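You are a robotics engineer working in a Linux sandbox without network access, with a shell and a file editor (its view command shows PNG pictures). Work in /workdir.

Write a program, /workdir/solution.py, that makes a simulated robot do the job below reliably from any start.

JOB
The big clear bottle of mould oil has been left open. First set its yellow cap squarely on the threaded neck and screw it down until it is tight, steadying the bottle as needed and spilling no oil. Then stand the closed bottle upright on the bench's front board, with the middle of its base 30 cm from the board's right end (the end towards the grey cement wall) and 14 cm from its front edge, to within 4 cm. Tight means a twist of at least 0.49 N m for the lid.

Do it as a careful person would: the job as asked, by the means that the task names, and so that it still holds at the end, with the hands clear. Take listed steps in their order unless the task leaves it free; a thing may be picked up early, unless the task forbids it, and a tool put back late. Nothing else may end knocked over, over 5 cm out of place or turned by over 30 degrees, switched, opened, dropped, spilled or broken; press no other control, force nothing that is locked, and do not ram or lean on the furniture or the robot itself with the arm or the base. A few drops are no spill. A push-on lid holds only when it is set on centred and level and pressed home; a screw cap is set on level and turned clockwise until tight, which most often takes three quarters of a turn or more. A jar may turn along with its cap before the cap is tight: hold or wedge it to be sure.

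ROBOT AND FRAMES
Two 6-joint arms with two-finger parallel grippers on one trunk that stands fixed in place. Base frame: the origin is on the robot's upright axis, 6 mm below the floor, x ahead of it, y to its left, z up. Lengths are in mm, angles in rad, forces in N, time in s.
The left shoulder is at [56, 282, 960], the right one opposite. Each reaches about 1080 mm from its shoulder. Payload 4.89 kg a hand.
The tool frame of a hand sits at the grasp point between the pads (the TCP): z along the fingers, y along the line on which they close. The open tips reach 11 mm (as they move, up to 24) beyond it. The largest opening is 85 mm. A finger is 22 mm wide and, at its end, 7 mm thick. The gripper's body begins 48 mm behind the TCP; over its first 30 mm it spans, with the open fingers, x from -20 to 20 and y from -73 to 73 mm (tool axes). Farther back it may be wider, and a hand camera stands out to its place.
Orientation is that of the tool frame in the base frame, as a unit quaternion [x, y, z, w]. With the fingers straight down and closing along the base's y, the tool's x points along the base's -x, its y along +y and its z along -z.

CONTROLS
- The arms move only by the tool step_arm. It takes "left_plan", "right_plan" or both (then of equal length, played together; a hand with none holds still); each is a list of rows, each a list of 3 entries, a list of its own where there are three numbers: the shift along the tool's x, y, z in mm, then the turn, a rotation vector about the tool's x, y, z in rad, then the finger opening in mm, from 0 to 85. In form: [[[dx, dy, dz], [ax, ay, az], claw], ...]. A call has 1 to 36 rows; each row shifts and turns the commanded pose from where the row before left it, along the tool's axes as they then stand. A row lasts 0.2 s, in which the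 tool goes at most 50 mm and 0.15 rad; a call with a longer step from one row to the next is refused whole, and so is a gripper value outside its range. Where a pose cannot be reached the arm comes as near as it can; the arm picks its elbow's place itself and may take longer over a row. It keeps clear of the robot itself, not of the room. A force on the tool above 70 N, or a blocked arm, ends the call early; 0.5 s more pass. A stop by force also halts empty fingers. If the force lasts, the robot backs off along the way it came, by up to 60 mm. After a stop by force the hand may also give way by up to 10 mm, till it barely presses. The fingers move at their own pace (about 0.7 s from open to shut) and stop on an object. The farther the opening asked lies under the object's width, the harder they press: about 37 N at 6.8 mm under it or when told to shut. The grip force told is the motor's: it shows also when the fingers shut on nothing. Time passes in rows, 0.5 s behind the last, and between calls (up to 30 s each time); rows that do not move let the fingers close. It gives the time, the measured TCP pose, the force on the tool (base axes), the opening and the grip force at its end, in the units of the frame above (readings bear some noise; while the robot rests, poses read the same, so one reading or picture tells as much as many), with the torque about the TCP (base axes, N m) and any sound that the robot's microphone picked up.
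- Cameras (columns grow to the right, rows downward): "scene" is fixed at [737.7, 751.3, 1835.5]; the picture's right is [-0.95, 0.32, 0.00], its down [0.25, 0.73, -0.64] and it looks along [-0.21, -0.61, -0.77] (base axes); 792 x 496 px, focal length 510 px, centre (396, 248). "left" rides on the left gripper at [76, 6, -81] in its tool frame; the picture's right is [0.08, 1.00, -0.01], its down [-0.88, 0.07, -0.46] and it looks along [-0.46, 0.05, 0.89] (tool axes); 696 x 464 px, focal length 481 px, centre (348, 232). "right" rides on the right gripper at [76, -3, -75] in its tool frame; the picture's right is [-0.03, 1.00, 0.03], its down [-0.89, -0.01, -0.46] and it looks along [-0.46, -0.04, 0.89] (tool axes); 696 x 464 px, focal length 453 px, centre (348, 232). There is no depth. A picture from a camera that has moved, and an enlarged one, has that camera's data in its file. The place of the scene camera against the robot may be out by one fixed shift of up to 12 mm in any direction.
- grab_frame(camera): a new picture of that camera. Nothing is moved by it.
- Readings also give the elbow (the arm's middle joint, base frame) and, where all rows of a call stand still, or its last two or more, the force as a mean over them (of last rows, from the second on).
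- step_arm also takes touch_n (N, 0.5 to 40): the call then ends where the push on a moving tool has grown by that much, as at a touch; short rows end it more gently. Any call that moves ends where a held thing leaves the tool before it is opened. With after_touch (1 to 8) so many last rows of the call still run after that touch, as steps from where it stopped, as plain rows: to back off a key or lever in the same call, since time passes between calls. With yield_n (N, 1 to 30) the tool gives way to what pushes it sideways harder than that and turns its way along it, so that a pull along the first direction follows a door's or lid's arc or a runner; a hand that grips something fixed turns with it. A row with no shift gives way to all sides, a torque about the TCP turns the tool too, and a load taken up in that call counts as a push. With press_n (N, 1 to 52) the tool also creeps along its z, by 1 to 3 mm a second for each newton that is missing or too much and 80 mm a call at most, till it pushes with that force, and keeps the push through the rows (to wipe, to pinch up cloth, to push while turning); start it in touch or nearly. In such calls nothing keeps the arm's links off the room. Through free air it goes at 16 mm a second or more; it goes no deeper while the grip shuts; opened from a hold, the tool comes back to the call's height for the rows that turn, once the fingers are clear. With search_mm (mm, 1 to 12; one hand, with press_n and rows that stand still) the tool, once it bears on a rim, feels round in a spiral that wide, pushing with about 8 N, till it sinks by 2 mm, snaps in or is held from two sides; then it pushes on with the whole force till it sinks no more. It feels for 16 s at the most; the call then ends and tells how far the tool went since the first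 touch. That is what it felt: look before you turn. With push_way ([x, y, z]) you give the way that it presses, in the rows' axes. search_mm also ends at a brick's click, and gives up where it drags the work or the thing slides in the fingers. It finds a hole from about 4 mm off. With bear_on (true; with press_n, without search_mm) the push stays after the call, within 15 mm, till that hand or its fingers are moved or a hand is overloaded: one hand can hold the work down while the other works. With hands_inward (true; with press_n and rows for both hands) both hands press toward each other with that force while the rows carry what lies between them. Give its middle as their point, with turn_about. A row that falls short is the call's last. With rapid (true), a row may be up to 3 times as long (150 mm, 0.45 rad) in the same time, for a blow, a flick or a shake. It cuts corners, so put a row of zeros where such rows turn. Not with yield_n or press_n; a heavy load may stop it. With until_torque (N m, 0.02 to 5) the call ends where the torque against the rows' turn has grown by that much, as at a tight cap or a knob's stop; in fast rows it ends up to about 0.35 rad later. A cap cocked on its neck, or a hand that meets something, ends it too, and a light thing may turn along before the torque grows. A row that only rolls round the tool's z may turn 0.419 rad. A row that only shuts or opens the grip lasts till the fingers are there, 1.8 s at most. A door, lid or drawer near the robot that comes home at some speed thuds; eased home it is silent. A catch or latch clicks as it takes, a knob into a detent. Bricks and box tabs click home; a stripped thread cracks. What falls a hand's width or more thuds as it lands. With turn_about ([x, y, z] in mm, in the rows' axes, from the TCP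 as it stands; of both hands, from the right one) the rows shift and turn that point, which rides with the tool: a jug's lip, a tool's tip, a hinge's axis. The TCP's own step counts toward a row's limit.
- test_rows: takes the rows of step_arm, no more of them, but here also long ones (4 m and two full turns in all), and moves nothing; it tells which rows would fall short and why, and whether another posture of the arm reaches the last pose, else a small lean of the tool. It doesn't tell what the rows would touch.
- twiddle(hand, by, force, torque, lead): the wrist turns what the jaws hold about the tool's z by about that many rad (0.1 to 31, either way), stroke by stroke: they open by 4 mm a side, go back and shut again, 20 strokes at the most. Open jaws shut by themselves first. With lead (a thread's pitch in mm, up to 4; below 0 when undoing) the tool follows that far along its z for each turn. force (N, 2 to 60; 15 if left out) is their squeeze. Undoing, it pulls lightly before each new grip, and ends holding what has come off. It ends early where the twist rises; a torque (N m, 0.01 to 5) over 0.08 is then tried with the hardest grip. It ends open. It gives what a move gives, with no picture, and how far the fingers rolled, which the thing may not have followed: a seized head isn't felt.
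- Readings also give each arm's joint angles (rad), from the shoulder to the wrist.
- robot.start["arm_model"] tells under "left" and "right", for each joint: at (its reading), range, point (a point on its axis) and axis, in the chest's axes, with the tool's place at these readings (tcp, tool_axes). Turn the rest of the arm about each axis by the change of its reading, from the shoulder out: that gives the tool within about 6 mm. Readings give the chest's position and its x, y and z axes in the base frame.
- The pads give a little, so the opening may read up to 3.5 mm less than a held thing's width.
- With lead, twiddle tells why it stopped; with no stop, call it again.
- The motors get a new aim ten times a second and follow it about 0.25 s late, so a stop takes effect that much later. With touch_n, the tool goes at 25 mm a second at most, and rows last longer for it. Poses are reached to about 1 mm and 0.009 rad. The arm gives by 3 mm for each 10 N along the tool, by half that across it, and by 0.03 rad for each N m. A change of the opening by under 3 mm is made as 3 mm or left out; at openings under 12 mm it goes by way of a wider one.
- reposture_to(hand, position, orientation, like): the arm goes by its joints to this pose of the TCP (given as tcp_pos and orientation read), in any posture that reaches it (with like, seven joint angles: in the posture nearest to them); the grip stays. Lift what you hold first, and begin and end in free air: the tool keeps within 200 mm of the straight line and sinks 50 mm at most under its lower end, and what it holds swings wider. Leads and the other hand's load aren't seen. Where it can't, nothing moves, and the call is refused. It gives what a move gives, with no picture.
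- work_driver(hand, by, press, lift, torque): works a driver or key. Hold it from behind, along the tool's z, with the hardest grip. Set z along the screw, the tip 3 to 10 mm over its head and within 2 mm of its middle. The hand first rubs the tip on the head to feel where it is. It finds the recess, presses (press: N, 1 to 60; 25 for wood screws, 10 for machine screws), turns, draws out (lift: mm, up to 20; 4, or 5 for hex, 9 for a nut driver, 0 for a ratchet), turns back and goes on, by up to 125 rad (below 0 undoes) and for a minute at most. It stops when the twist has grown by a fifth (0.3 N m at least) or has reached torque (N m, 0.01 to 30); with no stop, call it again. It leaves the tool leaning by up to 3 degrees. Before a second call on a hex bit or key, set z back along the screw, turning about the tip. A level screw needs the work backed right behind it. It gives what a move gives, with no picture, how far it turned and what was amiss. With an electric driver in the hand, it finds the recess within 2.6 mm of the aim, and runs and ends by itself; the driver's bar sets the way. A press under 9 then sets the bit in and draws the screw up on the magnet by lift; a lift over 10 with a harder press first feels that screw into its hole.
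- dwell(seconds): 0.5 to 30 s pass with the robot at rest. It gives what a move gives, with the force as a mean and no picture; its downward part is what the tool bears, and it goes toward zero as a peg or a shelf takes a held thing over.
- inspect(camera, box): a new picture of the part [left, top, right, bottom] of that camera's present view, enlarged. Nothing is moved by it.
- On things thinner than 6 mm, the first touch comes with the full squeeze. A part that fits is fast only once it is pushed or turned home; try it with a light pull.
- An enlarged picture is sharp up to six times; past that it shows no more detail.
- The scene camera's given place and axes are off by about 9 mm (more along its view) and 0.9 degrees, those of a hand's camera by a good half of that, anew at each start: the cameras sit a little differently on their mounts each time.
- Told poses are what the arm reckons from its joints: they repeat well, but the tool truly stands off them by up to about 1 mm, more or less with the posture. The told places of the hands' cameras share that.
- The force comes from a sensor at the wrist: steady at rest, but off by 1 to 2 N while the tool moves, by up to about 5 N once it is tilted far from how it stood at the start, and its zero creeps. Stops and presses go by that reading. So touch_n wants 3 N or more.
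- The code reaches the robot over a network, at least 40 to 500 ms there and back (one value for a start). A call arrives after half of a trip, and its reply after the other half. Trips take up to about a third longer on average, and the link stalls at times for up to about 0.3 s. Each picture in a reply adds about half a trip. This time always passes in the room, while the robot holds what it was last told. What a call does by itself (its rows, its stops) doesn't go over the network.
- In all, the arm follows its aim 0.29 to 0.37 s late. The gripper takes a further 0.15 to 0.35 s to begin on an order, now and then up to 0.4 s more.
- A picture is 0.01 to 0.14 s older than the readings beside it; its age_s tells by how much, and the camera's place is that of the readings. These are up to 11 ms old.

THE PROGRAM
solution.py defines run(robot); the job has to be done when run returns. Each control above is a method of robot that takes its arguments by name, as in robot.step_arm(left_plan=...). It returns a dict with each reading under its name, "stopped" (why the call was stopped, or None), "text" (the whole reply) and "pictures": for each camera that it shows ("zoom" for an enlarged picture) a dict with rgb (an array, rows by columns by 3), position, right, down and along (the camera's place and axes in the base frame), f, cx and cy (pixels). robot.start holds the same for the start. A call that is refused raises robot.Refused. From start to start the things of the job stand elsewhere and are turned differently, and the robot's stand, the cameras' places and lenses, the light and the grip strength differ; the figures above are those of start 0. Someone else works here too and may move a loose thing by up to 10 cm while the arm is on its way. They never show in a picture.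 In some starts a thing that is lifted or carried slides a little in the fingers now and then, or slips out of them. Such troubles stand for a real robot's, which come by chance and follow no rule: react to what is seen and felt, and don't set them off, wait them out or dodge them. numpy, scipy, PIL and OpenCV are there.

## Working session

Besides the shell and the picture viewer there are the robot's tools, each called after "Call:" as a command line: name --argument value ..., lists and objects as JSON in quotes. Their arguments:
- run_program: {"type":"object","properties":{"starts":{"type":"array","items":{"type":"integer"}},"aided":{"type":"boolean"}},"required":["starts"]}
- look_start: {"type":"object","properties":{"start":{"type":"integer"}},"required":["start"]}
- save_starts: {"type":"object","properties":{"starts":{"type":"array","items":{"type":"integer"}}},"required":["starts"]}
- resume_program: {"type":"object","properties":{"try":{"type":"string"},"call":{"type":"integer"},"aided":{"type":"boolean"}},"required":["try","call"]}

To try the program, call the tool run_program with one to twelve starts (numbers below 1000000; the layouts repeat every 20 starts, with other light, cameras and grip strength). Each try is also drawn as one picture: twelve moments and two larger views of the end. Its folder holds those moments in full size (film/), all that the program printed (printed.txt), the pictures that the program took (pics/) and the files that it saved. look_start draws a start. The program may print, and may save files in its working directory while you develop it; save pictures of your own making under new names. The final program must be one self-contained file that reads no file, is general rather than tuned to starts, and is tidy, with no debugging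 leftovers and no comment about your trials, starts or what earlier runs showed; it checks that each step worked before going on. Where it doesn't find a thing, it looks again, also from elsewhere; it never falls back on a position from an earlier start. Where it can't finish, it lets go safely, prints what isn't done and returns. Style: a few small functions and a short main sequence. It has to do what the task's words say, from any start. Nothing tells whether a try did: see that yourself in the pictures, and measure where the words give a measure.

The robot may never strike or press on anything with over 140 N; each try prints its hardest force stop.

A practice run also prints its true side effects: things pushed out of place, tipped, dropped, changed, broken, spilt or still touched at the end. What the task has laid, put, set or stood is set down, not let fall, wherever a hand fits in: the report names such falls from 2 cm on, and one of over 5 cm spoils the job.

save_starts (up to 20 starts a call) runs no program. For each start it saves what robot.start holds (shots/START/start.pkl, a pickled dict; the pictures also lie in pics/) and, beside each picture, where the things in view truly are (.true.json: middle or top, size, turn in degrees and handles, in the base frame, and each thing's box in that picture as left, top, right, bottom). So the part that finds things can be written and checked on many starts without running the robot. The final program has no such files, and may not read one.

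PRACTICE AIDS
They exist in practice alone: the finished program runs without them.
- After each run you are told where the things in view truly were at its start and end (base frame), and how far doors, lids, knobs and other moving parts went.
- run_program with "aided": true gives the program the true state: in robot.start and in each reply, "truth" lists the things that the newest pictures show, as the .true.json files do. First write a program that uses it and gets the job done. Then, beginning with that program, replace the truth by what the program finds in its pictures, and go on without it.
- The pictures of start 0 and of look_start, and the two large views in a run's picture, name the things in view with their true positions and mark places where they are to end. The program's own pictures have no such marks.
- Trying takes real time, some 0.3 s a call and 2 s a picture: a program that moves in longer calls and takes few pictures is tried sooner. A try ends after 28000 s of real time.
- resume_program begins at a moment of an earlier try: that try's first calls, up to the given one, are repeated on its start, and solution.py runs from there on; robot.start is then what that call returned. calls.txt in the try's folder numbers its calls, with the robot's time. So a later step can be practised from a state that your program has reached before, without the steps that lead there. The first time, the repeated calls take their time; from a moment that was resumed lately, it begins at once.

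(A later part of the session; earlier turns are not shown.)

Call:
run_program --starts '[1,2,3,4,5,6,8,9,10,14,15,16]' --aided true

```text
start 1: the program ran to its end; ended at 114 s after 53 calls; force stops 0; side effects: none; picture: runs/010_start1/film.png
truly, at the start (base frame, mm): oil bottle middle [592.0, 595.0, 959.0], turned -174.0 degrees; right of the front board top [647.0, -399.0, 809.0], turned -86.0 degrees
truly, at the end (base frame, mm): oil bottle middle [592.0, 596.0, 959.0], turned 167.0 degrees; right of the front board top [647.0, -399.0, 809.0], turned -86.0 degrees; lid middle [592.0, 596.0, 1103.0], turned -168.0 degrees
's z of: [0.0, -6.109]"]
41  left 81.5 [592.3, 594.6, 1120.8] [0.949, 0.315, -0.001, -0.001] F [0.5, 0.6, 7.0] T [-0.24, 0.33, 0.08] w 39.2 31.8 q [-0.559, 0.126, 0.0, 1.492, 1.616, 1.573, -3.06] None
   seated {'oil bottle': ([592.0, 595.0, 959.0], 176.0, 0, [809.0, 1109.0]), 'lid': ([592.0, 595.0, 1106.0], 115.0, 0, [1095.0, 1116.0])}
43 move->[ 592.3  594.6 1122.8] left 82.7 [592.3, 594.6, 1120.8] [0.95, 0.313, -0.002, 0.0] F [0.5, 0.6, 3.1] T [-0.07, 0.06, 0.0] w 39.2 31.7 q [-0.559, 0.126, 0.0, 1.492, 1.614, 1.573, -3.061] None
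    ["left joints allow a turn about the tool's z of: [5.236, -0.873]"]
44  left 88.8 [592.0, 594.6, 1119.7] [0.981, -0.192, 0.0, 0.001] F [-0.3, 0.3, -0.1] T [-0.06, -0.04, 0.01] w 39.7 30.8 q [-0.559, 0.124, 0.0, 1.499, 1.621, 1.571, 2.197] None
    ["left joints allow a turn about the tool's z of: [0.175, -5.76]"]
45  left 96.1 [592.0, 595.3, 1116.5] [0.889, 0.459, 0.001, 0.0] F [-0.3, 0.8, 8.3] T [-0.13, 0.03, 0.05] w 39.7 31.5 q [-0.56, 0.124, 0.0, 1.506, 1.632, 1.571, -2.749] None
   seated {'oil bottle': ([592.0, 596.0, 959.0], 167.0, 0, [809.0, 1109.0]), 'lid': ([592.0, 596.0, 1103.0], -168.0, 0, [1092.0, 1113.0])}
47 move->[ 592.   595.3 1118.5] left 97.4 [592.0, 595.3, 1116.5] [0.889, 0.459, 0.0, 0.0] F [-0.1, 0.4, 5.0] T [-0.04, -0.03, 0.03] w 39.7 32.0 q [-0.56, 0.124, 0.0, 1.506, 1.632, 1.571, -2.749] None
    ["left joints allow a turn about the tool's z of: [5.236, -0.873]"]
48  left 103.5 [592.1, 595.3, 1114.4] [0.982, -0.191, 0.001, 0.0] F [0.0, 0.7, 0.4] T [-0.02, -0.04, 0.02] w 39.7 31.4 q [-0.56, 0.124, 0.0, 1.511, 1.637, 1.569, 2.197] None
49 move->[ 592.1  595.3 1114.4] left 105.2 [592.1, 595.2, 1114.4] [0.982, -0.191, 0.001, -0.001] F [-0.1, 0.4, 0.4] T [-0.03, -0.03, 0.02] w 85.1 0.1 q [-0.56, 0.124, 0.0, 1.511, 1.637, 1.569, 2.197] None
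50 move->[ 592.  595. 1169.] left 106.7 [591.9, 594.9, 1170.0] [0.982, -0.191, 0.001, -0.001] F [-0.2, 0.3, -1.0] T [-0.03, -0.05, 0.0] w 85.1 0.1 q [-0.56, 0.124, 0.0, 1.37, 1.496, 1.569, 2.197] None
   capped {'oil bottle': ([592.0, 596.0, 959.0], 167.0, 0, [809.0, 1109.0]), 'lid': ([592.0, 596.0, 1103.0], -168.0, 0, [1092.0, 1113.0])}
52 move->[ 592.  595. 1279.] left 114.2 [591.5, 595.3, 1278.9] [0.001, 1.0, -0.003, 0.0] F [-0.1, 0.2, -0.6] T [-0.01, -0.02, 0.01] w 85.1 0.1 q [-0.564, 0.187, 0.0, 1.009, 1.194, 1.566, -0.567] None
   capped {'oil bottle': ([592.0, 596.0, 959.0], 167.0, 0, [809.0, 1109.0]), 'lid': ([592.0, 596.0, 1103.0], -168.0, 0, [1092.0, 1113.0])}

start 2: the program ran to its end; ended at 112 s after 53 calls; force stops 0; side effects: none; picture: runs/010_start2/film.png
truly, at the start (base frame, mm): oil bottle middle [598.0, 549.0, 939.0], turned -64.0 degrees; right of the front board top [680.0, -407.0, 793.0], turned -89.0 degrees
truly, at the end (base frame, mm): oil bottle middle [598.0, 551.0, 939.0], turned -83.0 degrees; right of the front board top [680.0, -407.0, 793.0], turned -89.0 degrees; lid middle [598.0, 551.0, 1079.0], turned -153.0 degrees
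turn about the tool's z of: [0.0, -5.934]"]
41  left 79.2 [597.8, 551.4, 1097.7] [0.956, 0.293, -0.001, 0.0] F [-0.1, -0.1, 7.1] T [-0.04, 0.1, 0.05] w 38.4 30.4 q [-0.485, 0.113, 0.0, 1.566, 1.677, 1.569, -3.03] None
   seated {'oil bottle': ([598.0, 551.0, 939.0], -79.0, 0, [793.0, 1085.0]), 'lid': ([598.0, 551.0, 1082.0], 130.0, 0, [1072.0, 1092.0])}
43 move->[ 597.8  551.4 1099.7] left 80.5 [597.8, 551.4, 1097.8] [0.957, 0.292, -0.001, 0.0] F [0.6, -0.1, 3.1] T [-0.01, 0.1, 0.03] w 38.4 30.9 q [-0.483, 0.113, 0.0, 1.566, 1.677, 1.569, -3.033] None
    ["left joints allow a turn about the tool's z of: [5.236, -0.698]"]
44  left 86.4 [598.0, 551.4, 1096.9] [0.975, -0.223, 0.0, 0.0] F [0.2, -0.5, -0.1] T [0.04, 0.04, 0.0] w 37.9 30.9 q [-0.483, 0.112, 0.0, 1.569, 1.682, 1.571, 2.206] None
    ["left joints allow a turn about the tool's z of: [0.175, -5.76]"]
45  left 93.8 [598.0, 551.2, 1093.7] [0.904, 0.428, 0.001, 0.0] F [-0.7, -0.3, 7.9] T [-0.01, 0.07, 0.05] w 37.9 29.9 q [-0.483, 0.113, 0.0, 1.576, 1.691, 1.571, -2.74] None
   seated {'oil bottle': ([598.0, 551.0, 939.0], -83.0, 0, [793.0, 1085.0]), 'lid': ([598.0, 551.0, 1079.0], -153.0, 0, [1069.0, 1089.0])}
47 move->[ 598.   551.2 1095.7] left 95.0 [598.0, 551.3, 1093.7] [0.904, 0.428, 0.001, 0.0] F [-0.3, -0.2, 2.4] T [0.03, -0.03, 0.01] w 37.9 30.5 q [-0.483, 0.113, 0.0, 1.576, 1.691, 1.571, -2.74] None
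    ["left joints allow a turn about the tool's z of: [5.236, -0.873]"]
48  left 100.7 [597.9, 551.2, 1092.3] [0.974, -0.228, 0.0, 0.0] F [0.3, -0.5, 0.1] T [0.07, 0.04, 0.0] w 38.4 31.0 q [-0.483, 0.113, 0.0, 1.58, 1.693, 1.571, 2.199] None
49 move->[ 597.9  551.2 1092.3] left 103.0 [597.9, 551.2, 1092.3] [0.974, -0.228, 0.0, 0.0] F [0.3, -0.5, -0.2] T [0.06, 0.05, 0.0] w 85.2 0.1 q [-0.483, 0.113, 0.0, 1.58, 1.693, 1.571, 2.199] None
50 move->[ 598.  549. 1145.] left 104.3 [597.5, 548.9, 1145.4] [0.974, -0.228, 0.0, 0.0] F [0.0, -0.2, -0.2] T [0.03, 0.0, -0.01] w 85.2 0.0 q [-0.48, 0.105, 0.0, 1.456, 1.56, 1.571, 2.203] None
   capped {'oil bottle': ([598.0, 551.0, 939.0], -83.0, 0, [793.0, 1085.0]), 'lid': ([598.0, 551.0, 1079.0], -153.0, 0, [1069.0, 1089.0])}
52 move->[ 598.  549. 1255.] left 111.5 [597.3, 549.0, 1254.4] [0.0, 1.0, -0.002, 0.002] F [0.0, -0.2, -0.7] T [0.03, -0.01, -0.01] w 85.2 0.1 q [-0.482, 0.143, 0.0, 1.127, 1.274, 1.566, -0.482] None
   capped {'oil bottle': ([598.0, 551.0, 939.0], -83.0, 0, [793.0, 1085.0]), 'lid': ([598.0, 551.0, 1079.0], -153.0, 0, [1069.0, 1089.0])}

start 3: the program ran to its end; ended at 115 s after 53 calls; force stops 0; side effects: none; picture: runs/010_start3/film.png
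truly, at the start (base frame, mm): oil bottle middle [689.0, 474.0, 943.0], turned 11.0 degrees; right of the front board top [591.0, -470.0, 790.0], turned -96.0 degrees
truly, at the end (base frame, mm): oil bottle middle [690.0, 476.0, 943.0], turned 85.0 degrees; right of the front board top [591.0, -470.0, 790.0], turned -96.0 degrees
l bottle': ([689.0, 474.0, 943.0], 11.0, 0, [790.0, 1096.0]), 'lid': ([688.0, 475.0, 1107.0], 38.0, 0, [1096.0, 1118.0])}
    ["left joints allow a turn about the tool's z of: [0.175, -5.76]"]
41  left 81.7 [689.4, 475.2, 1104.3] [0.957, 0.291, -0.001, -0.002] F [0.3, -0.5, 0.9] T [0.01, 0.06, 0.0] w 40.0 34.8 q [-0.298, 0.302, 0.0, 1.318, 1.618, 1.576, -2.85] None
   seated {'oil bottle': ([694.0, 495.0, 949.0], 11.0, 8, [784.0, 1113.0]), 'lid': ([689.0, 475.0, 1089.0], 115.0, 0, [1078.0, 1100.0])}
43 move->[ 689.4  475.2 1106.3] left 83.0 [689.3, 475.1, 1106.1] [0.957, 0.292, -0.002, -0.002] F [0.1, -0.1, 0.1] T [-0.06, 0.03, -0.02] w 40.0 34.3 q [-0.298, 0.302, 0.0, 1.312, 1.613, 1.574, -2.848] None
    ["left joints allow a turn about the tool's z of: [5.236, -0.873]", 'heard: thud']
44  left 88.9 [689.4, 475.2, 1106.1] [0.949, -0.316, -0.001, -0.001] F [-0.3, -0.2, -0.2] T [-0.02, -0.03, -0.02] w 34.1 35.3 q [-0.3, 0.3, 0.0, 1.316, 1.616, 1.574, 2.199] None
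    ["left joints allow a turn about the tool's z of: [0.175, -5.76]"]
45  left 96.3 [689.1, 475.1, 1101.1] [0.941, 0.339, 0.002, -0.002] F [0.0, 0.0, 8.5] T [-0.06, 0.06, 0.15] w 33.5 34.9 q [-0.3, 0.298, 0.0, 1.333, 1.635, 1.576, -2.749] None
   seated {'oil bottle': ([690.0, 476.0, 943.0], 85.0, 0, [790.0, 1096.0])}
47 move->[ 689.1  475.1 1103.1] left 97.6 [689.1, 475.2, 1101.1] [0.941, 0.338, 0.003, -0.003] F [1.1, -0.2, 3.9] T [-0.12, 0.03, -0.05] w 33.5 35.1 q [-0.3, 0.298, 0.0, 1.333, 1.635, 1.576, -2.752] None
    ["left joints allow a turn about the tool's z of: [5.236, -0.698]"]
48  left 104.0 [689.1, 475.5, 1099.5] [0.95, -0.312, -0.001, 0.001] F [-0.2, 0.6, 0.3] T [-0.06, -0.02, -0.02] w 35.3 34.5 q [-0.302, 0.302, 0.0, 1.33, 1.63, 1.571, 2.204] None
49 move->[ 689.1  475.5 1099.5] left 106.1 [689.1, 475.4, 1099.6] [0.95, -0.312, -0.001, 0.001] F [-0.4, 0.5, 0.1] T [-0.08, -0.07, -0.02] w 85.2 0.0 q [-0.302, 0.302, 0.0, 1.33, 1.63, 1.571, 2.204] None
50 move->[ 689.  474. 1156.] left 107.6 [688.8, 473.7, 1155.4] [0.95, -0.312, -0.001, 0.001] F [0.1, 0.0, -0.7] T [-0.03, 0.01, -0.03] w 85.2 0.0 q [-0.3, 0.302, 0.0, 1.187, 1.487, 1.571, 2.206] None
   capped {'oil bottle': ([690.0, 476.0, 943.0], 85.0, 0, [790.0, 1096.0])}
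52 move->[ 689.  474. 1266.] left 114.5 [688.7, 474.0, 1266.0] [0.003, 1.0, 0.0, 0.003] F [-0.2, -0.1, -0.9] T [0.0, -0.05, 0.0] w 85.2 0.2 q [-0.3, 0.37, 0.0, 0.806, 1.18, 1.569, -0.305] None
   capped {'oil bottle': ([690.0, 476.0, 943.0], 85.0, 0, [790.0, 1096.0])}

start 4: the program crashed; ended at 74 s after 35 calls; force stops 0; side effects: none; picture: runs/010_start4/film.png
truly, at the start (base frame, mm): oil bottle middle [676.0, 410.0, 921.0], turned 138.0 degrees; right of the front board top [603.0, -424.0, 772.0], turned -93.0 degrees
truly, at the end (base frame, mm): 
 116.7, 792.0] [0.002, 1.0, 0.0, 0.0] F [0.1, 0.0, 0.8] T [-0.02, 0.03, 0.01] w 52.4 0.0 q [0.283, 0.614, 0.0, 1.728, 2.342, 1.571, 0.279] stopped in row 11 (left hand): the force on the tool changed by as much as was asked; the commanded pose now lies on the row's line, as far along as the tool got
    ["left joints allow a turn about the tool's z of: [3.316, -2.618]", "stopped in row 11 (left hand): the force on the tool changed by as much as was asked; the commanded pose now lies on the row's line, as far along as the tool got"]
board [772.0, 792.0]
28 move->[623.7 116.7 797. ] left 62.9 [623.7, 116.9, 797.3] [-0.003, 1.0, -0.001, 0.0] F [0.0, 0.1, -0.3] T [-0.02, 0.01, -0.01] w 52.4 0.1 q [0.283, 0.606, 0.0, 1.726, 2.332, 1.569, 0.288] None
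   cap {'oil bottle': ([676.0, 410.0, 921.0], 138.0, 0, [772.0, 1070.0]), 'lid': ([624.0, 117.0, 782.0], -91.0, 0, [772.0, 792.0])}
30 move->[623.7 116.9 797.3] left 65.5 [623.8, 116.7, 797.6] [0.002, 1.0, 0.003, -0.002] F [-0.1, 0.0, -0.3] T [0.0, -0.01, -0.03] w 39.6 35.7 q [0.284, 0.607, 0.0, 1.719, 2.32, 1.574, 0.281] None
   held {'oil bottle': ([676.0, 410.0, 921.0], 138.0, 0, [772.0, 1070.0]), 'lid': ([624.0, 117.0, 782.0], -91.0, 0, [772.0, 792.0])}
32 move->[ 624.  117. 1150.] left 70.2 [622.7, 117.7, 1150.0] [0.002, 1.0, -0.002, 0.003] F [-0.2, 0.0, -0.6] T [-0.02, -0.02, -0.02] w 39.6 35.0 q [0.281, 0.316, 0.0, 1.183, 1.506, 1.569, 0.278] None
    ["left joints allow a turn about the tool's z of: [3.316, -2.793]"]
   held {'oil bottle': ([676.0, 410.0, 921.0], 138.0, 0, [772.0, 1070.0]), 'lid': ([623.0, 118.0, 1134.0], -91.0, 1, [1124.0, 1145.0])}
34 move->[ 676.  410. 1150.] left 72.7 [643.1, 229.7, 1149.8] [-0.001, 1.0, -0.003, -0.001] F [-0.2, 0.0, 0.3] T [0.0, -0.04, 0.0] w 2.0 1.3 q [0.093, 0.253, 0.0, 1.265, 1.518, 1.566, 0.094] stopped in row 6 (left hand): the held thing left the tool; the commanded pose is now the measured one
    ["left joints allow a turn about the tool's z of: [3.142, -2.967]", 'heard: thud, thud', 'stopped in row 6 (left hand): the held thing left the tool; the commanded pose is now the measured one']
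   heldring {}
Traceback (most recent call last):
  File "solution.py", line 73, in run
    N=top(T['oil bottle'])
          ~^^^^^^^^^^^^^^
KeyError: 'oil bottle'

start 5: the program ran to its end; ended at 117 s after 53 calls; force stops 0; side effects: none; picture: runs/010_start5/film.png
truly, at the start (base frame, mm): oil bottle middle [652.0, 428.0, 937.0], turned -119.0 degrees; right of the front board top [587.0, -511.0, 792.0], turned -96.0 degrees; lid middle [635.0, 41.0, 802.0], turned -99.0 degrees
truly, at the end (base frame, mm): oil bottle middle [652.0, 428.0, 937.0], turned 71.0 degrees; right of the front board top [587.0, -511.0, 792.0], turned -96.0 degrees; lid middle [652.0, 428.0, 1076.0], turned -171.0 degrees
 of: [0.175, -5.76]"]
41  left 84.4 [652.8, 428.3, 1103.8] [0.955, 0.296, 0.001, -0.001] F [0.7, 1.1, 5.9] T [-0.24, -0.1, 0.01] w 38.1 36.0 q [-0.241, 0.204, 0.0, 1.445, 1.651, 1.574, -2.782] None
   seated {'oil bottle': ([653.0, 429.0, 937.0], -130.0, 0, [792.0, 1082.0]), 'lid': ([653.0, 428.0, 1077.0], 113.0, 0, [1067.0, 1087.0])}
43 move->[ 652.8  428.3 1105.8] left 85.9 [652.6, 428.8, 1103.8] [0.955, 0.296, 0.001, 0.0] F [1.1, 0.1, 2.8] T [-0.1, -0.01, -0.01] w 38.1 35.8 q [-0.243, 0.202, 0.0, 1.447, 1.651, 1.571, -2.784] None
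    ["left joints allow a turn about the tool's z of: [5.236, -0.873]"]
44  left 91.7 [652.3, 428.3, 1102.6] [0.94, -0.342, -0.001, 0.0] F [0.3, 0.2, 0.5] T [0.03, -0.02, 0.0] w 38.1 35.6 q [-0.243, 0.204, 0.0, 1.447, 1.651, 1.573, 2.201] None
    ["left joints allow a turn about the tool's z of: [0.175, -5.76]"]
45  left 99.1 [652.0, 427.8, 1101.0] [0.95, 0.313, 0.002, -0.001] F [0.3, -0.8, 8.2] T [-0.16, -0.15, 0.09] w 38.1 36.0 q [-0.241, 0.202, 0.0, 1.456, 1.662, 1.573, -2.745] None
   seated {'oil bottle': ([652.0, 428.0, 937.0], 71.0, 0, [792.0, 1082.0]), 'lid': ([652.0, 428.0, 1076.0], -171.0, 0, [1066.0, 1086.0])}
47 move->[ 652.   427.8 1103. ] left 100.5 [652.4, 428.2, 1101.1] [0.95, 0.312, 0.001, 0.0] F [-0.4, -0.7, 4.7] T [-0.18, -0.14, -0.02] w 38.1 35.9 q [-0.243, 0.204, 0.0, 1.452, 1.658, 1.571, -2.747] None
    ["left joints allow a turn about the tool's z of: [5.236, -0.873]"]
48  left 106.9 [651.8, 428.7, 1099.4] [0.94, -0.341, -0.002, 0.001] F [0.3, 0.1, 0.6] T [0.02, 0.04, 0.01] w 38.1 34.9 q [-0.243, 0.206, 0.0, 1.452, 1.655, 1.571, 2.203] None
49 move->[ 651.8  428.7 1099.4] left 108.8 [651.8, 428.7, 1099.4] [0.94, -0.341, -0.002, 0.001] F [0.1, 0.0, 0.7] T [0.01, 0.03, 0.01] w 85.1 0.0 q [-0.243, 0.206, 0.0, 1.452, 1.655, 1.573, 2.203] None
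50 move->[ 652.  428. 1142.] left 110.1 [652.2, 427.3, 1142.1] [0.94, -0.341, -0.002, 0.001] F [-0.8, 0.0, -0.1] T [0.0, -0.12, 0.0] w 85.1 0.0 q [-0.241, 0.204, 0.0, 1.346, 1.545, 1.571, 2.204] None
   capped {'oil bottle': ([652.0, 428.0, 937.0], 71.0, 0, [792.0, 1082.0]), 'lid': ([652.0, 428.0, 1076.0], -171.0, 0, [1066.0, 1086.0])}
52 move->[ 652.  428. 1252.] left 117.2 [652.2, 427.1, 1252.4] [0.003, 1.0, 0.003, 0.002] F [-0.4, -0.1, 0.0] T [0.04, -0.05, -0.02] w 85.1 0.0 q [-0.239, 0.246, 0.0, 1.009, 1.258, 1.574, -0.244] None
   capped {'oil bottle': ([652.0, 428.0, 937.0], 71.0, 0, [792.0, 1082.0]), 'lid': ([652.0, 428.0, 1076.0], -171.0, 0, [1066.0, 1086.0])}

start 6: the program ran to its end; ended at 134 s after 53 calls; force stops 0; side effects: none; picture: runs/010_start6/film.png
truly, at the start (base frame, mm): oil bottle middle [662.0, 469.0, 926.0], turned -117.0 degrees; right of the front board top [676.0, -361.0, 785.0], turned -87.0 degrees
truly, at the end (base frame, mm): oil bottle middle [643.0, 463.0, 926.0], turned -148.0 degrees; right of the front board top [676.0, -361.0, 785.0], turned -87.0 degrees
l changed by as much as was asked; the commanded pose now lies on the row's line, as far along as the tool got"]
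   seated {'oil bottle': ([662.0, 469.0, 926.0], -117.0, 0, [785.0, 1068.0]), 'lid': ([661.0, 471.0, 1078.0], 49.0, 0, [1068.0, 1087.0])}
    ["left joints allow a turn about the tool's z of: [0.175, -5.76]"]
41  left 96.8 [661.6, 471.0, 1076.2] [0.956, 0.294, -0.001, -0.002] F [0.8, -0.4, 0.0] T [0.0, 0.13, 0.0] w 37.6 31.5 q [-0.307, 0.241, 0.0, 1.47, 1.709, 1.574, -2.852] None
   seated {'oil bottle': ([652.0, 492.0, 933.0], -146.0, 11, [776.0, 1089.0]), 'lid': ([661.0, 471.0, 1060.0], 126.0, 1, [1050.0, 1070.0])}
43 move->[ 661.6  471.  1078.2] left 98.9 [661.6, 470.6, 1078.6] [0.956, 0.295, 0.0, -0.002] F [0.0, -0.4, -0.3] T [0.01, 0.02, 0.0] w 37.6 31.5 q [-0.307, 0.239, 0.0, 1.464, 1.702, 1.574, -2.85] None
    ["left joints allow a turn about the tool's z of: [5.236, -0.873]", 'heard: thud']
44  left 104.8 [661.8, 470.9, 1078.3] [0.951, -0.311, -0.003, 0.001] F [0.0, 0.3, -0.4] T [-0.04, 0.06, 0.01] w 0.0 25.4 q [-0.307, 0.243, 0.0, 1.461, 1.696, 1.574, 2.203] None
    ["left joints allow a turn about the tool's z of: [0.175, -5.76]"]
45  left 112.5 [661.9, 471.2, 1043.0] [0.939, 0.343, -0.002, 0.0] F [0.8, -0.1, 3.8] T [-0.04, -0.04, 0.02] w 0.0 25.8 q [-0.309, 0.255, 0.0, 1.536, 1.787, 1.569, -2.752] None
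   seated {}
47 move->[ 661.9  471.2 1045. ] left 114.5 [661.9, 471.1, 1043.7] [0.94, 0.342, -0.002, 0.001] F [0.8, -0.2, 0.5] T [0.0, 0.02, 0.0] w 0.0 25.6 q [-0.309, 0.255, 0.0, 1.534, 1.785, 1.569, -2.752] None
    ["left joints allow a turn about the tool's z of: [5.236, -0.698]"]
48  left 121.0 [661.6, 472.4, 1046.3] [0.951, -0.309, 0.0, 0.001] F [-0.2, 1.7, 5.7] T [0.01, 0.02, 0.01] w 0.0 23.3 q [-0.311, 0.253, 0.0, 1.532, 1.784, 1.571, 2.203] None
49 move->[ 661.6  472.4 1046.3] left 123.7 [662.0, 472.7, 1046.7] [0.951, -0.308, 0.001, 0.001] F [-0.5, 0.3, 0.0] T [0.01, -0.04, -0.02] w 85.2 0.0 q [-0.312, 0.251, 0.0, 1.532, 1.784, 1.569, 2.203] None
50 move->[ 662.  469. 1128.] left 125.7 [661.9, 466.8, 1124.8] [0.951, -0.308, -0.003, 0.0] F [-0.4, 0.0, -1.0] T [0.0, -0.04, -0.01] w 85.2 0.0 q [-0.298, 0.234, 0.0, 1.353, 1.581, 1.576, 2.215] None
   capped {}
52 move->[ 662.  469. 1238.] left 133.7 [661.9, 469.6, 1237.9] [0.002, 1.0, 0.0, 0.003] F [0.2, -0.7, -0.4] T [0.09, 0.03, 0.0] w 85.2 0.0 q [-0.307, 0.265, 0.0, 1.025, 1.293, 1.569, -0.311] None
   capped {'oil bottle': ([643.0, 463.0, 926.0], -148.0, 0, [785.0, 1068.0])}

start 8: the program ran to its end; ended at 112 s after 53 calls; force stops 0; side effects: none; picture: runs/010_start8/film.png
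truly, at the start (base frame, mm): oil bottle middle [633.0, 377.0, 962.0], turned 69.0 degrees; right of the front board top [662.0, -479.0, 809.0], turned -90.0 degrees
truly, at the end (base frame, mm): oil bottle middle [635.0, 377.0, 962.0], turned -26.0 degrees; right of the front board top [662.0, -479.0, 809.0], turned -90.0 degrees; lid middle [635.0, 377.0, 1109.0], turned -149.0 degrees
, -5.76]"]
41  left 79.8 [633.2, 377.3, 1125.6] [0.957, 0.292, 0.002, 0.001] F [0.7, -0.7, 6.9] T [0.07, -0.05, 0.03] w 40.0 33.0 q [-0.162, 0.157, 0.0, 1.447, 1.606, 1.569, -2.71] None
   seated {'oil bottle': ([635.0, 378.0, 963.0], 52.0, 0, [809.0, 1116.0]), 'lid': ([634.0, 378.0, 1111.0], 135.0, 0, [1100.0, 1122.0])}
43 move->[ 633.2  377.3 1127.6] left 81.1 [633.7, 377.2, 1125.5] [0.957, 0.291, 0.001, 0.0] F [0.2, -0.3, 2.8] T [0.05, -0.09, -0.03] w 40.0 33.6 q [-0.161, 0.159, 0.0, 1.443, 1.604, 1.571, -2.712] None
    ["left joints allow a turn about the tool's z of: [5.236, -0.873]"]
44  left 87.0 [633.8, 377.8, 1124.3] [0.926, -0.379, 0.001, 0.001] F [0.1, -0.2, -0.2] T [0.1, -0.09, -0.02] w 40.0 35.0 q [-0.162, 0.159, 0.0, 1.449, 1.607, 1.567, 2.203] None
    ["left joints allow a turn about the tool's z of: [0.175, -5.76]"]
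45  left 94.4 [633.9, 377.0, 1121.6] [0.961, 0.276, 0.002, 0.0] F [-0.4, -1.3, 7.9] T [0.16, 0.13, 0.09] w 40.0 34.5 q [-0.161, 0.159, 0.0, 1.454, 1.618, 1.571, -2.742] None
   seated {'oil bottle': ([635.0, 378.0, 962.0], -25.0, 0, [809.0, 1115.0]), 'lid': ([635.0, 378.0, 1109.0], -149.0, 0, [1098.0, 1119.0])}
47 move->[ 633.9  377.  1123.6] left 95.6 [633.9, 377.1, 1121.6] [0.962, 0.275, 0.002, 0.0] F [-0.1, -0.4, 2.3] T [0.1, 0.02, -0.01] w 40.0 34.4 q [-0.161, 0.159, 0.0, 1.456, 1.618, 1.571, -2.745] None
    ["left joints allow a turn about the tool's z of: [5.236, -0.873]"]
48  left 101.6 [633.4, 377.6, 1120.3] [0.925, -0.381, 0.002, 0.002] F [-0.1, -0.2, -0.2] T [0.05, -0.09, -0.02] w 40.0 34.4 q [-0.164, 0.159, 0.0, 1.457, 1.618, 1.566, 2.196] None
49 move->[ 633.4  377.6 1120.3] left 103.3 [633.4, 377.6, 1120.3] [0.925, -0.381, 0.002, 0.002] F [-0.3, 0.0, 0.0] T [0.01, -0.06, -0.02] w 85.1 0.0 q [-0.164, 0.159, 0.0, 1.457, 1.618, 1.566, 2.196] None
50 move->[ 633.  377. 1175.] left 104.9 [633.2, 376.7, 1174.5] [0.925, -0.381, 0.002, 0.002] F [-0.3, -0.6, -0.4] T [0.06, -0.02, -0.04] w 85.1 0.0 q [-0.162, 0.161, 0.0, 1.316, 1.478, 1.566, 2.197] None
   capped {'oil bottle': ([635.0, 377.0, 962.0], -26.0, 0, [809.0, 1115.0]), 'lid': ([635.0, 377.0, 1109.0], -149.0, 0, [1098.0, 1119.0])}
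52 move->[ 633.  377. 1285.] left 111.5 [633.0, 376.8, 1284.8] [-0.002, 1.0, 0.002, 0.0] F [-0.3, -0.7, -0.2] T [0.1, -0.04, -0.03] w 85.1 0.0 q [-0.159, 0.232, 0.0, 0.937, 1.169, 1.574, -0.154] None
   capped {'oil bottle': ([635.0, 377.0, 962.0], -26.0, 0, [809.0, 1115.0]), 'lid': ([635.0, 377.0, 1109.0], -149.0, 0, [1098.0, 1119.0])}

start 9: the program ran to its end; ended at 120 s after 53 calls; force stops 0; side effects: none; picture: runs/010_start9/film.png
truly, at the start (base frame, mm): oil bottle middle [718.0, 483.0, 926.0], turned 178.0 degrees; right of the front board top [656.0, -478.0, 777.0], turned -94.0 degrees
truly, at the end (base frame, mm): oil bottle middle [718.0, 485.0, 926.0], turned 90.0 degrees; right of the front board top [656.0, -478.0, 777.0], turned -94.0 degrees; lid middle [718.0, 485.0, 1068.0], turned -168.0 degrees
.76]"]
41  left 86.2 [717.7, 485.1, 1085.1] [0.956, 0.294, -0.002, 0.001] F [-0.5, 0.4, 7.4] T [-0.08, 0.07, 0.04] w 38.8 39.1 q [-0.304, 0.379, 0.0, 1.262, 1.637, 1.569, -2.848] None
   seated {'oil bottle': ([719.0, 486.0, 926.0], 154.0, 0, [777.0, 1075.0]), 'lid': ([719.0, 486.0, 1070.0], 114.0, 0, [1060.0, 1081.0])}
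43 move->[ 717.7  485.1 1087.1] left 87.7 [717.7, 485.1, 1085.1] [0.956, 0.293, -0.002, 0.001] F [0.3, 0.4, 2.8] T [-0.07, 0.04, -0.01] w 38.8 39.0 q [-0.304, 0.379, 0.0, 1.262, 1.637, 1.569, -2.85] None
    ["left joints allow a turn about the tool's z of: [5.236, -0.698]"]
44  left 93.8 [718.0, 485.1, 1083.9] [0.95, -0.312, -0.001, 0.001] F [-0.1, 0.7, 0.4] T [-0.02, -0.04, 0.0] w 39.2 38.1 q [-0.302, 0.379, 0.0, 1.265, 1.641, 1.571, 2.204] None
    ["left joints allow a turn about the tool's z of: [0.175, -5.76]"]
45  left 101.2 [717.6, 484.2, 1081.4] [0.939, 0.345, 0.002, 0.003] F [-0.6, -1.0, 8.4] T [-0.31, -0.15, 0.09] w 38.8 37.9 q [-0.304, 0.374, 0.0, 1.281, 1.658, 1.564, -2.742] None
   seated {'oil bottle': ([718.0, 485.0, 926.0], 90.0, 0, [777.0, 1075.0]), 'lid': ([718.0, 485.0, 1068.0], -168.0, 0, [1058.0, 1078.0])}
47 move->[ 717.6  484.2 1083.4] left 102.7 [717.5, 484.2, 1081.5] [0.939, 0.344, 0.001, 0.002] F [0.8, -0.6, 4.1] T [-0.18, -0.27, -0.02] w 38.8 38.3 q [-0.304, 0.375, 0.0, 1.279, 1.656, 1.567, -2.744] None
    ["left joints allow a turn about the tool's z of: [5.236, -0.873]"]
48  left 108.7 [717.5, 484.6, 1079.9] [0.95, -0.313, -0.003, 0.001] F [-0.4, -0.1, 0.4] T [-0.06, -0.03, 0.0] w 38.8 38.9 q [-0.302, 0.38, 0.0, 1.272, 1.648, 1.573, 2.203] None
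49 move->[ 717.5  484.6 1079.9] left 110.9 [717.6, 484.6, 1079.9] [0.95, -0.313, -0.003, 0.001] F [-0.1, 0.2, 0.3] T [-0.04, -0.02, 0.0] w 85.3 0.1 q [-0.302, 0.38, 0.0, 1.272, 1.648, 1.573, 2.203] None
50 move->[ 718.  483. 1135.] left 112.5 [717.9, 483.1, 1134.9] [0.95, -0.313, -0.003, 0.001] F [-0.1, 0.5, 0.0] T [-0.07, -0.04, -0.02] w 85.3 0.1 q [-0.298, 0.379, 0.0, 1.133, 1.506, 1.573, 2.204] None
   capped {'oil bottle': ([718.0, 485.0, 926.0], 90.0, 0, [777.0, 1075.0]), 'lid': ([718.0, 485.0, 1068.0], -168.0, 0, [1058.0, 1078.0])}
52 move->[ 718.  483. 1245.] left 119.6 [718.1, 482.9, 1244.7] [0.001, 1.0, -0.001, 0.003] F [-0.4, 0.2, 0.3] T [-0.04, -0.07, -0.01] w 85.3 0.0 q [-0.3, 0.438, 0.0, 0.764, 1.206, 1.567, -0.304] None
   capped {'oil bottle': ([718.0, 485.0, 926.0], 90.0, 0, [777.0, 1075.0]), 'lid': ([718.0, 485.0, 1068.0], -168.0, 0, [1058.0, 1078.0])}

start 10: the program ran to its end; ended at 130 s after 53 calls; force stops 0; side effects: none; picture: runs/010_start10/film.png
truly, at the start (base frame, mm): oil bottle middle [649.0, 494.0, 945.0], turned -63.0 degrees; right of the front board top [670.0, -388.0, 794.0], turned -88.0 degrees
truly, at the end (base frame, mm): oil bottle middle [648.0, 493.0, 945.0], turned 87.0 degrees; right of the front board top [670.0, -388.0, 794.0], turned -88.0 degrees; lid middle [648.0, 493.0, 1090.0], turned -163.0 degrees
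z of: [0.175, -5.934]"]
41  left 94.0 [648.2, 494.4, 1106.3] [0.955, 0.297, -0.001, 0.0] F [-1.4, 0.2, 8.3] T [0.04, 0.08, 0.02] w 40.0 40.1 q [-0.354, 0.206, 0.0, 1.435, 1.639, 1.571, -2.894] None
   seated {'oil bottle': ([648.0, 495.0, 945.0], -77.0, 0, [794.0, 1097.0]), 'lid': ([649.0, 494.0, 1091.0], 121.0, 0, [1081.0, 1102.0])}
43 move->[ 648.2  494.4 1108.3] left 95.9 [648.7, 494.1, 1106.4] [0.955, 0.297, -0.001, -0.001] F [-0.3, 0.5, 3.1] T [0.02, 0.12, 0.0] w 40.0 40.4 q [-0.353, 0.208, 0.0, 1.433, 1.637, 1.571, -2.894] None
    ["left joints allow a turn about the tool's z of: [5.236, -0.873]"]
44  left 102.1 [648.3, 494.1, 1105.3] [0.957, -0.29, 0.003, 0.001] F [0.2, -0.6, -0.1] T [0.02, 0.07, -0.03] w 39.5 40.5 q [-0.354, 0.204, 0.0, 1.442, 1.646, 1.567, 2.199] None
    ["left joints allow a turn about the tool's z of: [0.175, -5.76]"]
45  left 109.6 [649.0, 494.4, 1104.3] [0.93, 0.367, -0.001, 0.0] F [0.7, 0.1, 8.0] T [0.22, 0.05, 0.14] w 39.5 40.3 q [-0.353, 0.209, 0.0, 1.436, 1.644, 1.573, -2.744] None
   seated {'oil bottle': ([648.0, 493.0, 945.0], 87.0, 0, [794.0, 1097.0]), 'lid': ([648.0, 493.0, 1090.0], -163.0, 0, [1080.0, 1100.0])}
47 move->[ 649.   494.4 1106.3] left 111.6 [648.8, 494.6, 1104.3] [0.932, 0.363, -0.002, 0.0] F [-0.8, -0.3, 4.2] T [0.2, -0.03, 0.06] w 39.5 40.6 q [-0.353, 0.209, 0.0, 1.436, 1.642, 1.573, -2.751] None
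    ["left joints allow a turn about the tool's z of: [5.236, -0.873]"]
48  left 118.2 [648.1, 494.0, 1103.2] [0.958, -0.287, 0.001, 0.003] F [-0.5, -0.7, 2.7] T [-0.01, 0.04, -0.03] w 39.5 40.7 q [-0.356, 0.206, 0.0, 1.443, 1.648, 1.566, 2.203] None
49 move->[ 648.1  494.  1103.2] left 120.1 [649.0, 494.0, 1103.1] [0.958, -0.287, 0.0, 0.003] F [-0.1, -0.2, 0.0] T [0.0, 0.0, -0.02] w 85.1 0.1 q [-0.354, 0.208, 0.0, 1.44, 1.646, 1.566, 2.203] None
50 move->[ 649.  494. 1157.] left 121.9 [649.1, 494.0, 1156.8] [0.958, -0.287, 0.0, 0.003] F [0.1, 0.1, -0.3] T [-0.03, 0.0, -0.01] w 85.1 0.1 q [-0.354, 0.208, 0.0, 1.306, 1.51, 1.566, 2.203] None
   capped {'oil bottle': ([648.0, 493.0, 945.0], 87.0, 0, [794.0, 1097.0]), 'lid': ([648.0, 493.0, 1090.0], -163.0, 0, [1080.0, 1100.0])}
52 move->[ 649.  494. 1267.] left 129.6 [649.1, 494.5, 1266.9] [0.001, 1.0, -0.002, 0.001] F [0.2, -0.2, -0.4] T [0.03, 0.01, -0.01] w 85.1 0.2 q [-0.354, 0.265, 0.0, 0.942, 1.21, 1.567, -0.356] None
   capped {'oil bottle': ([648.0, 493.0, 945.0], 87.0, 0, [794.0, 1097.0]), 'lid': ([648.0, 493.0, 1090.0], -163.0, 0, [1080.0, 1100.0])}

start 14: the program ran to its end; ended at 113 s after 53 calls; force stops 0; side effects: none; picture: runs/010_start14/film.png
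truly, at the start (base frame, mm): oil bottle middle [661.0, 452.0, 967.0], turned 121.0 degrees; right of the front board top [573.0, -462.0, 822.0], turned -94.0 degrees
truly, at the end (base frame, mm): oil bottle middle [661.0, 454.0, 967.0], turned 41.0 degrees; right of the front board top [573.0, -462.0, 822.0], turned -94.0 degrees; lid middle [661.0, 454.0, 1106.0], turned -167.0 degrees
of: [0.175, -5.76]"]
41  left 79.8 [661.3, 453.6, 1124.1] [0.956, 0.293, -0.001, 0.001] F [-1.1, 0.0, 6.5] T [-0.06, 0.07, 0.07] w 38.1 26.4 q [-0.281, 0.227, 0.0, 1.365, 1.59, 1.567, -2.829] None
   seated {'oil bottle': ([662.0, 454.0, 967.0], 112.0, 0, [822.0, 1112.0]), 'lid': ([662.0, 454.0, 1108.0], 116.0, 0, [1098.0, 1118.0])}
43 move->[ 661.3  453.6 1126.1] left 81.0 [661.3, 453.6, 1124.1] [0.957, 0.291, -0.001, 0.001] F [-0.5, 0.1, 2.7] T [-0.01, -0.02, 0.02] w 38.1 27.3 q [-0.281, 0.227, 0.0, 1.365, 1.59, 1.567, -2.833] None
    ["left joints allow a turn about the tool's z of: [5.236, -0.698]"]
44  left 87.2 [661.2, 453.9, 1122.4] [0.947, -0.321, -0.001, 0.0] F [-0.4, 0.5, 0.4] T [-0.02, -0.09, 0.01] w 37.7 26.9 q [-0.279, 0.227, 0.0, 1.368, 1.593, 1.573, 2.208] None
    ["left joints allow a turn about the tool's z of: [0.175, -5.76]"]
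45  left 94.6 [660.9, 454.0, 1120.2] [0.941, 0.337, 0.0, 0.001] F [-0.8, 0.2, 6.2] T [-0.05, -0.01, 0.11] w 37.7 26.4 q [-0.283, 0.225, 0.0, 1.375, 1.6, 1.569, -2.735] None
   seated {'oil bottle': ([661.0, 454.0, 967.0], 41.0, 0, [822.0, 1112.0]), 'lid': ([661.0, 454.0, 1106.0], -167.0, 0, [1096.0, 1116.0])}
47 move->[ 660.9  454.  1122.2] left 95.8 [660.9, 454.0, 1120.2] [0.942, 0.336, -0.001, 0.001] F [0.0, 0.1, 2.6] T [0.0, -0.04, 0.04] w 37.7 26.7 q [-0.283, 0.225, 0.0, 1.375, 1.6, 1.569, -2.738] None
    ["left joints allow a turn about the tool's z of: [5.236, -0.873]"]
48  left 102.0 [660.7, 453.9, 1118.8] [0.945, -0.326, -0.001, 0.001] F [0.2, 0.5, 0.5] T [-0.04, -0.01, 0.02] w 38.1 26.8 q [-0.281, 0.225, 0.0, 1.379, 1.602, 1.571, 2.197] None
49 move->[ 660.7  453.9 1118.8] left 104.2 [660.7, 453.9, 1118.7] [0.945, -0.326, -0.001, 0.001] F [0.0, 0.2, 0.1] T [-0.03, 0.0, 0.02] w 85.1 0.0 q [-0.281, 0.225, 0.0, 1.379, 1.602, 1.571, 2.196] None
50 move->[ 661.  452. 1172.] left 105.7 [660.9, 451.7, 1172.2] [0.945, -0.326, 0.0, 0.001] F [-0.9, 0.2, -0.2] T [-0.03, -0.14, 0.01] w 85.1 0.0 q [-0.278, 0.23, 0.0, 1.237, 1.466, 1.571, 2.199] None
   capped {'oil bottle': ([661.0, 454.0, 967.0], 41.0, 0, [822.0, 1112.0]), 'lid': ([661.0, 454.0, 1106.0], -167.0, 0, [1096.0, 1116.0])}
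52 move->[ 661.  452. 1282.] left 112.6 [660.7, 451.5, 1281.7] [-0.002, 1.0, 0.0, 0.002] F [-0.7, 0.1, -0.2] T [-0.02, -0.09, 0.01] w 85.1 0.1 q [-0.278, 0.302, 0.0, 0.855, 1.161, 1.571, -0.274] None
   capped {'oil bottle': ([661.0, 454.0, 967.0], 41.0, 0, [822.0, 1112.0]), 'lid': ([661.0, 454.0, 1106.0], -167.0, 0, [1096.0, 1116.0])}

start 15: the program ran to its end; ended at 114 s after 53 calls; force stops 0; side effects: none; picture: runs/010_start15/film.png
truly, at the start (base frame, mm): oil bottle middle [614.0, 496.0, 926.0], turned -32.0 degrees; right of the front board top [685.0, -417.0, 776.0], turned -84.0 degrees
truly, at the end (base frame, mm): oil bottle middle [616.0, 500.0, 926.0], turned -128.0 degrees; right of the front board top [685.0, -417.0, 776.0], turned -84.0 degrees; lid middle [616.0, 500.0, 1070.0], turned -158.0 degrees
: [0.0, -5.934]"]
41  left 81.7 [614.5, 497.9, 1087.0] [0.957, 0.291, -0.001, -0.004] F [0.5, -0.6, 8.8] T [0.15, 0.31, 0.05] w 39.6 40.3 q [-0.377, 0.133, 0.0, 1.573, 1.705, 1.58, -2.929] None
   seated {'oil bottle': ([615.0, 497.0, 927.0], -41.0, 0, [776.0, 1077.0]), 'lid': ([614.0, 498.0, 1072.0], 126.0, 1, [1061.0, 1083.0])}
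43 move->[ 614.5  497.9 1089. ] left 82.9 [614.7, 497.4, 1086.9] [0.957, 0.29, -0.001, -0.006] F [0.4, 0.6, 3.8] T [0.38, 0.19, -0.03] w 40.0 39.3 q [-0.375, 0.133, 0.0, 1.573, 1.705, 1.585, -2.927] None
    ["left joints allow a turn about the tool's z of: [5.236, -0.873]"]
44  left 88.9 [614.5, 497.7, 1085.4] [0.961, -0.276, 0.001, -0.001] F [0.0, -0.3, -0.3] T [-0.03, 0.06, 0.02] w 39.2 39.1 q [-0.38, 0.129, 0.0, 1.581, 1.712, 1.571, 2.201] None
    ["left joints allow a turn about the tool's z of: [0.175, -5.76]"]
45  left 96.4 [614.1, 498.1, 1083.3] [0.926, 0.379, 0.001, -0.005] F [-2.2, 0.5, 6.3] T [0.35, 0.25, 0.1] w 39.6 40.2 q [-0.377, 0.133, 0.0, 1.583, 1.716, 1.581, -2.744] None
   seated {'oil bottle': ([615.0, 500.0, 926.0], -127.0, 0, [776.0, 1076.0]), 'lid': ([615.0, 500.0, 1070.0], -157.0, 0, [1059.0, 1080.0])}
47 move->[ 614.1  498.1 1085.3] left 97.7 [614.1, 497.6, 1083.5] [0.926, 0.377, 0.001, -0.006] F [-0.9, 1.3, 2.8] T [0.21, 0.22, -0.01] w 39.2 39.8 q [-0.375, 0.131, 0.0, 1.585, 1.717, 1.583, -2.745] None
    ["left joints allow a turn about the tool's z of: [5.236, -0.873]"]
48  left 103.4 [614.7, 497.6, 1082.0] [0.961, -0.278, 0.0, -0.001] F [0.4, 0.8, -0.2] T [-0.05, 0.01, 0.01] w 39.2 39.6 q [-0.38, 0.131, 0.0, 1.587, 1.719, 1.573, 2.199] None
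49 move->[ 614.7  497.6 1082. ] left 105.1 [614.8, 497.7, 1081.9] [0.961, -0.278, 0.0, -0.001] F [0.0, 0.1, -0.3] T [-0.02, 0.01, 0.01] w 85.3 0.1 q [-0.38, 0.131, 0.0, 1.587, 1.719, 1.573, 2.199] None
50 move->[ 614.  496. 1136.] left 106.7 [613.4, 495.7, 1135.5] [0.961, -0.278, 0.0, -0.001] F [0.7, 0.0, -0.8] T [0.0, 0.1, 0.0] w 85.3 0.2 q [-0.377, 0.117, 0.0, 1.464, 1.585, 1.573, 2.201] None
   capped {'oil bottle': ([616.0, 500.0, 926.0], -128.0, 0, [776.0, 1076.0]), 'lid': ([616.0, 500.0, 1070.0], -158.0, 0, [1059.0, 1080.0])}
52 move->[ 614.  496. 1246.] left 113.8 [613.0, 495.5, 1246.0] [-0.002, 1.0, 0.002, 0.001] F [0.2, 0.3, -0.7] T [-0.05, 0.04, 0.01] w 85.3 0.1 q [-0.377, 0.152, 0.0, 1.14, 1.295, 1.573, -0.374] None
   capped {'oil bottle': ([616.0, 500.0, 926.0], -128.0, 0, [776.0, 1076.0]), 'lid': ([616.0, 500.0, 1070.0], -158.0, 0, [1059.0, 1080.0])}

start 16: the program ran to its end; ended at 127 s after 53 calls; force stops 0; side effects: oil bottle is still touched; picture: runs/010_start16/film.png
truly, at the start (base frame, mm): oil bottle middle [589.0, 622.0, 972.0], turned 168.0 degrees; right of the front board top [650.0, -384.0, 815.0], turned -84.0 degrees
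truly, at the end (base frame, mm): oil bottle middle [589.0, 621.0, 1147.0], turned 47.0 degrees; right of the front board top [650.0, -384.0, 815.0], turned -84.0 degrees
589.0, 622.0, 972.0], 168.0, 0, [815.0, 1129.0])}
    ['left hand out of reach, approached as far as the arm can: row 33 (row 33: joint 6 at its end (1 is at the shoulder); short by 0.0 mm and 0.087 rad)', "left joints allow a turn about the tool's z of: [0.0, -6.109]"]
41  left 82.8 [589.8, 621.9, 1124.4] [0.942, 0.335, 0.002, 0.0] F [2.4, 0.3, 7.4] T [-0.07, -0.09, 0.05] w 0.0 24.7 q [-0.604, 0.138, 0.0, 1.473, 1.614, 1.569, -3.063] None
   seated {'oil bottle': ([590.0, 621.0, 972.0], -95.0, 0, [815.0, 1129.0])}
43 move->[ 589.8  621.9 1126.4] left 84.0 [589.7, 621.9, 1124.4] [0.943, 0.333, 0.002, 0.0] F [1.2, -1.7, 3.9] T [-0.18, -0.15, 0.01] w 0.0 24.9 q [-0.604, 0.136, 0.0, 1.473, 1.613, 1.569, -3.067] None
    ["left joints allow a turn about the tool's z of: [5.236, -0.873]"]
44  left 93.8 [588.3, 622.4, 1124.6] [0.986, -0.164, -0.001, 0.001] F [-1.3, -1.4, 4.8] T [-0.26, 0.16, -0.01] w 0.0 25.0 q [-0.606, 0.14, 0.0, 1.468, 1.602, 1.569, 2.206] None
    ["left joints allow a turn about the tool's z of: [0.175, -5.76]"]
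45  left 101.1 [589.0, 622.8, 1124.1] [0.878, 0.479, 0.003, 0.002] F [2.2, -0.5, 8.4] T [0.02, 0.06, 0.04] w 0.0 24.8 q [-0.606, 0.136, 0.0, 1.475, 1.616, 1.569, -2.747] None
   seated {'oil bottle': ([589.0, 622.0, 972.0], -76.0, 0, [815.0, 1129.0])}
47 move->[ 589.   622.8 1126.1] left 102.4 [589.4, 622.8, 1124.1] [0.878, 0.479, 0.002, 0.001] F [1.1, 0.3, 3.8] T [-0.03, 0.11, -0.01] w 0.0 25.0 q [-0.606, 0.136, 0.0, 1.473, 1.614, 1.569, -2.747] None
    ["left joints allow a turn about the tool's z of: [5.236, -0.873]"]
48  left 111.9 [588.6, 623.3, 1124.2] [0.986, -0.166, 0.0, -0.001] F [0.0, 1.1, 3.7] T [-0.11, 0.14, -0.01] w 0.0 25.4 q [-0.606, 0.138, 0.0, 1.471, 1.611, 1.573, 2.203] None
49 move->[ 588.6  623.3 1124.2] left 117.9 [588.5, 623.5, 1124.3] [0.986, -0.166, 0.0, -0.001] F [-0.4, 1.1, 4.4] T [-0.08, 0.02, -0.04] w 0.0 0.1 q [-0.606, 0.138, 0.0, 1.471, 1.611, 1.571, 2.203] None
50 move->[ 589.  622. 1189.] left 119.4 [589.2, 621.6, 1187.5] [0.986, -0.168, -0.002, 0.0] F [0.0, 0.1, -2.2] T [0.01, 0.01, -0.01] w 0.0 0.2 q [-0.602, 0.147, 0.0, 1.299, 1.442, 1.573, 2.203] None
   capped {'oil bottle': ([588.0, 621.0, 1035.0], -153.0, 0, [878.0, 1192.0])}
52 move->[ 589.  622. 1299.] left 127.1 [589.3, 621.1, 1298.9] [0.0, 1.0, 0.002, -0.001] F [-0.2, 0.6, -2.9] T [-0.08, -0.02, -0.02] w 0.0 0.0 q [-0.6, 0.227, 0.0, 0.906, 1.133, 1.574, -0.6] None
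   capped {'oil bottle': ([589.0, 621.0, 1147.0], 47.0, 0, [990.0, 1304.0])}
```

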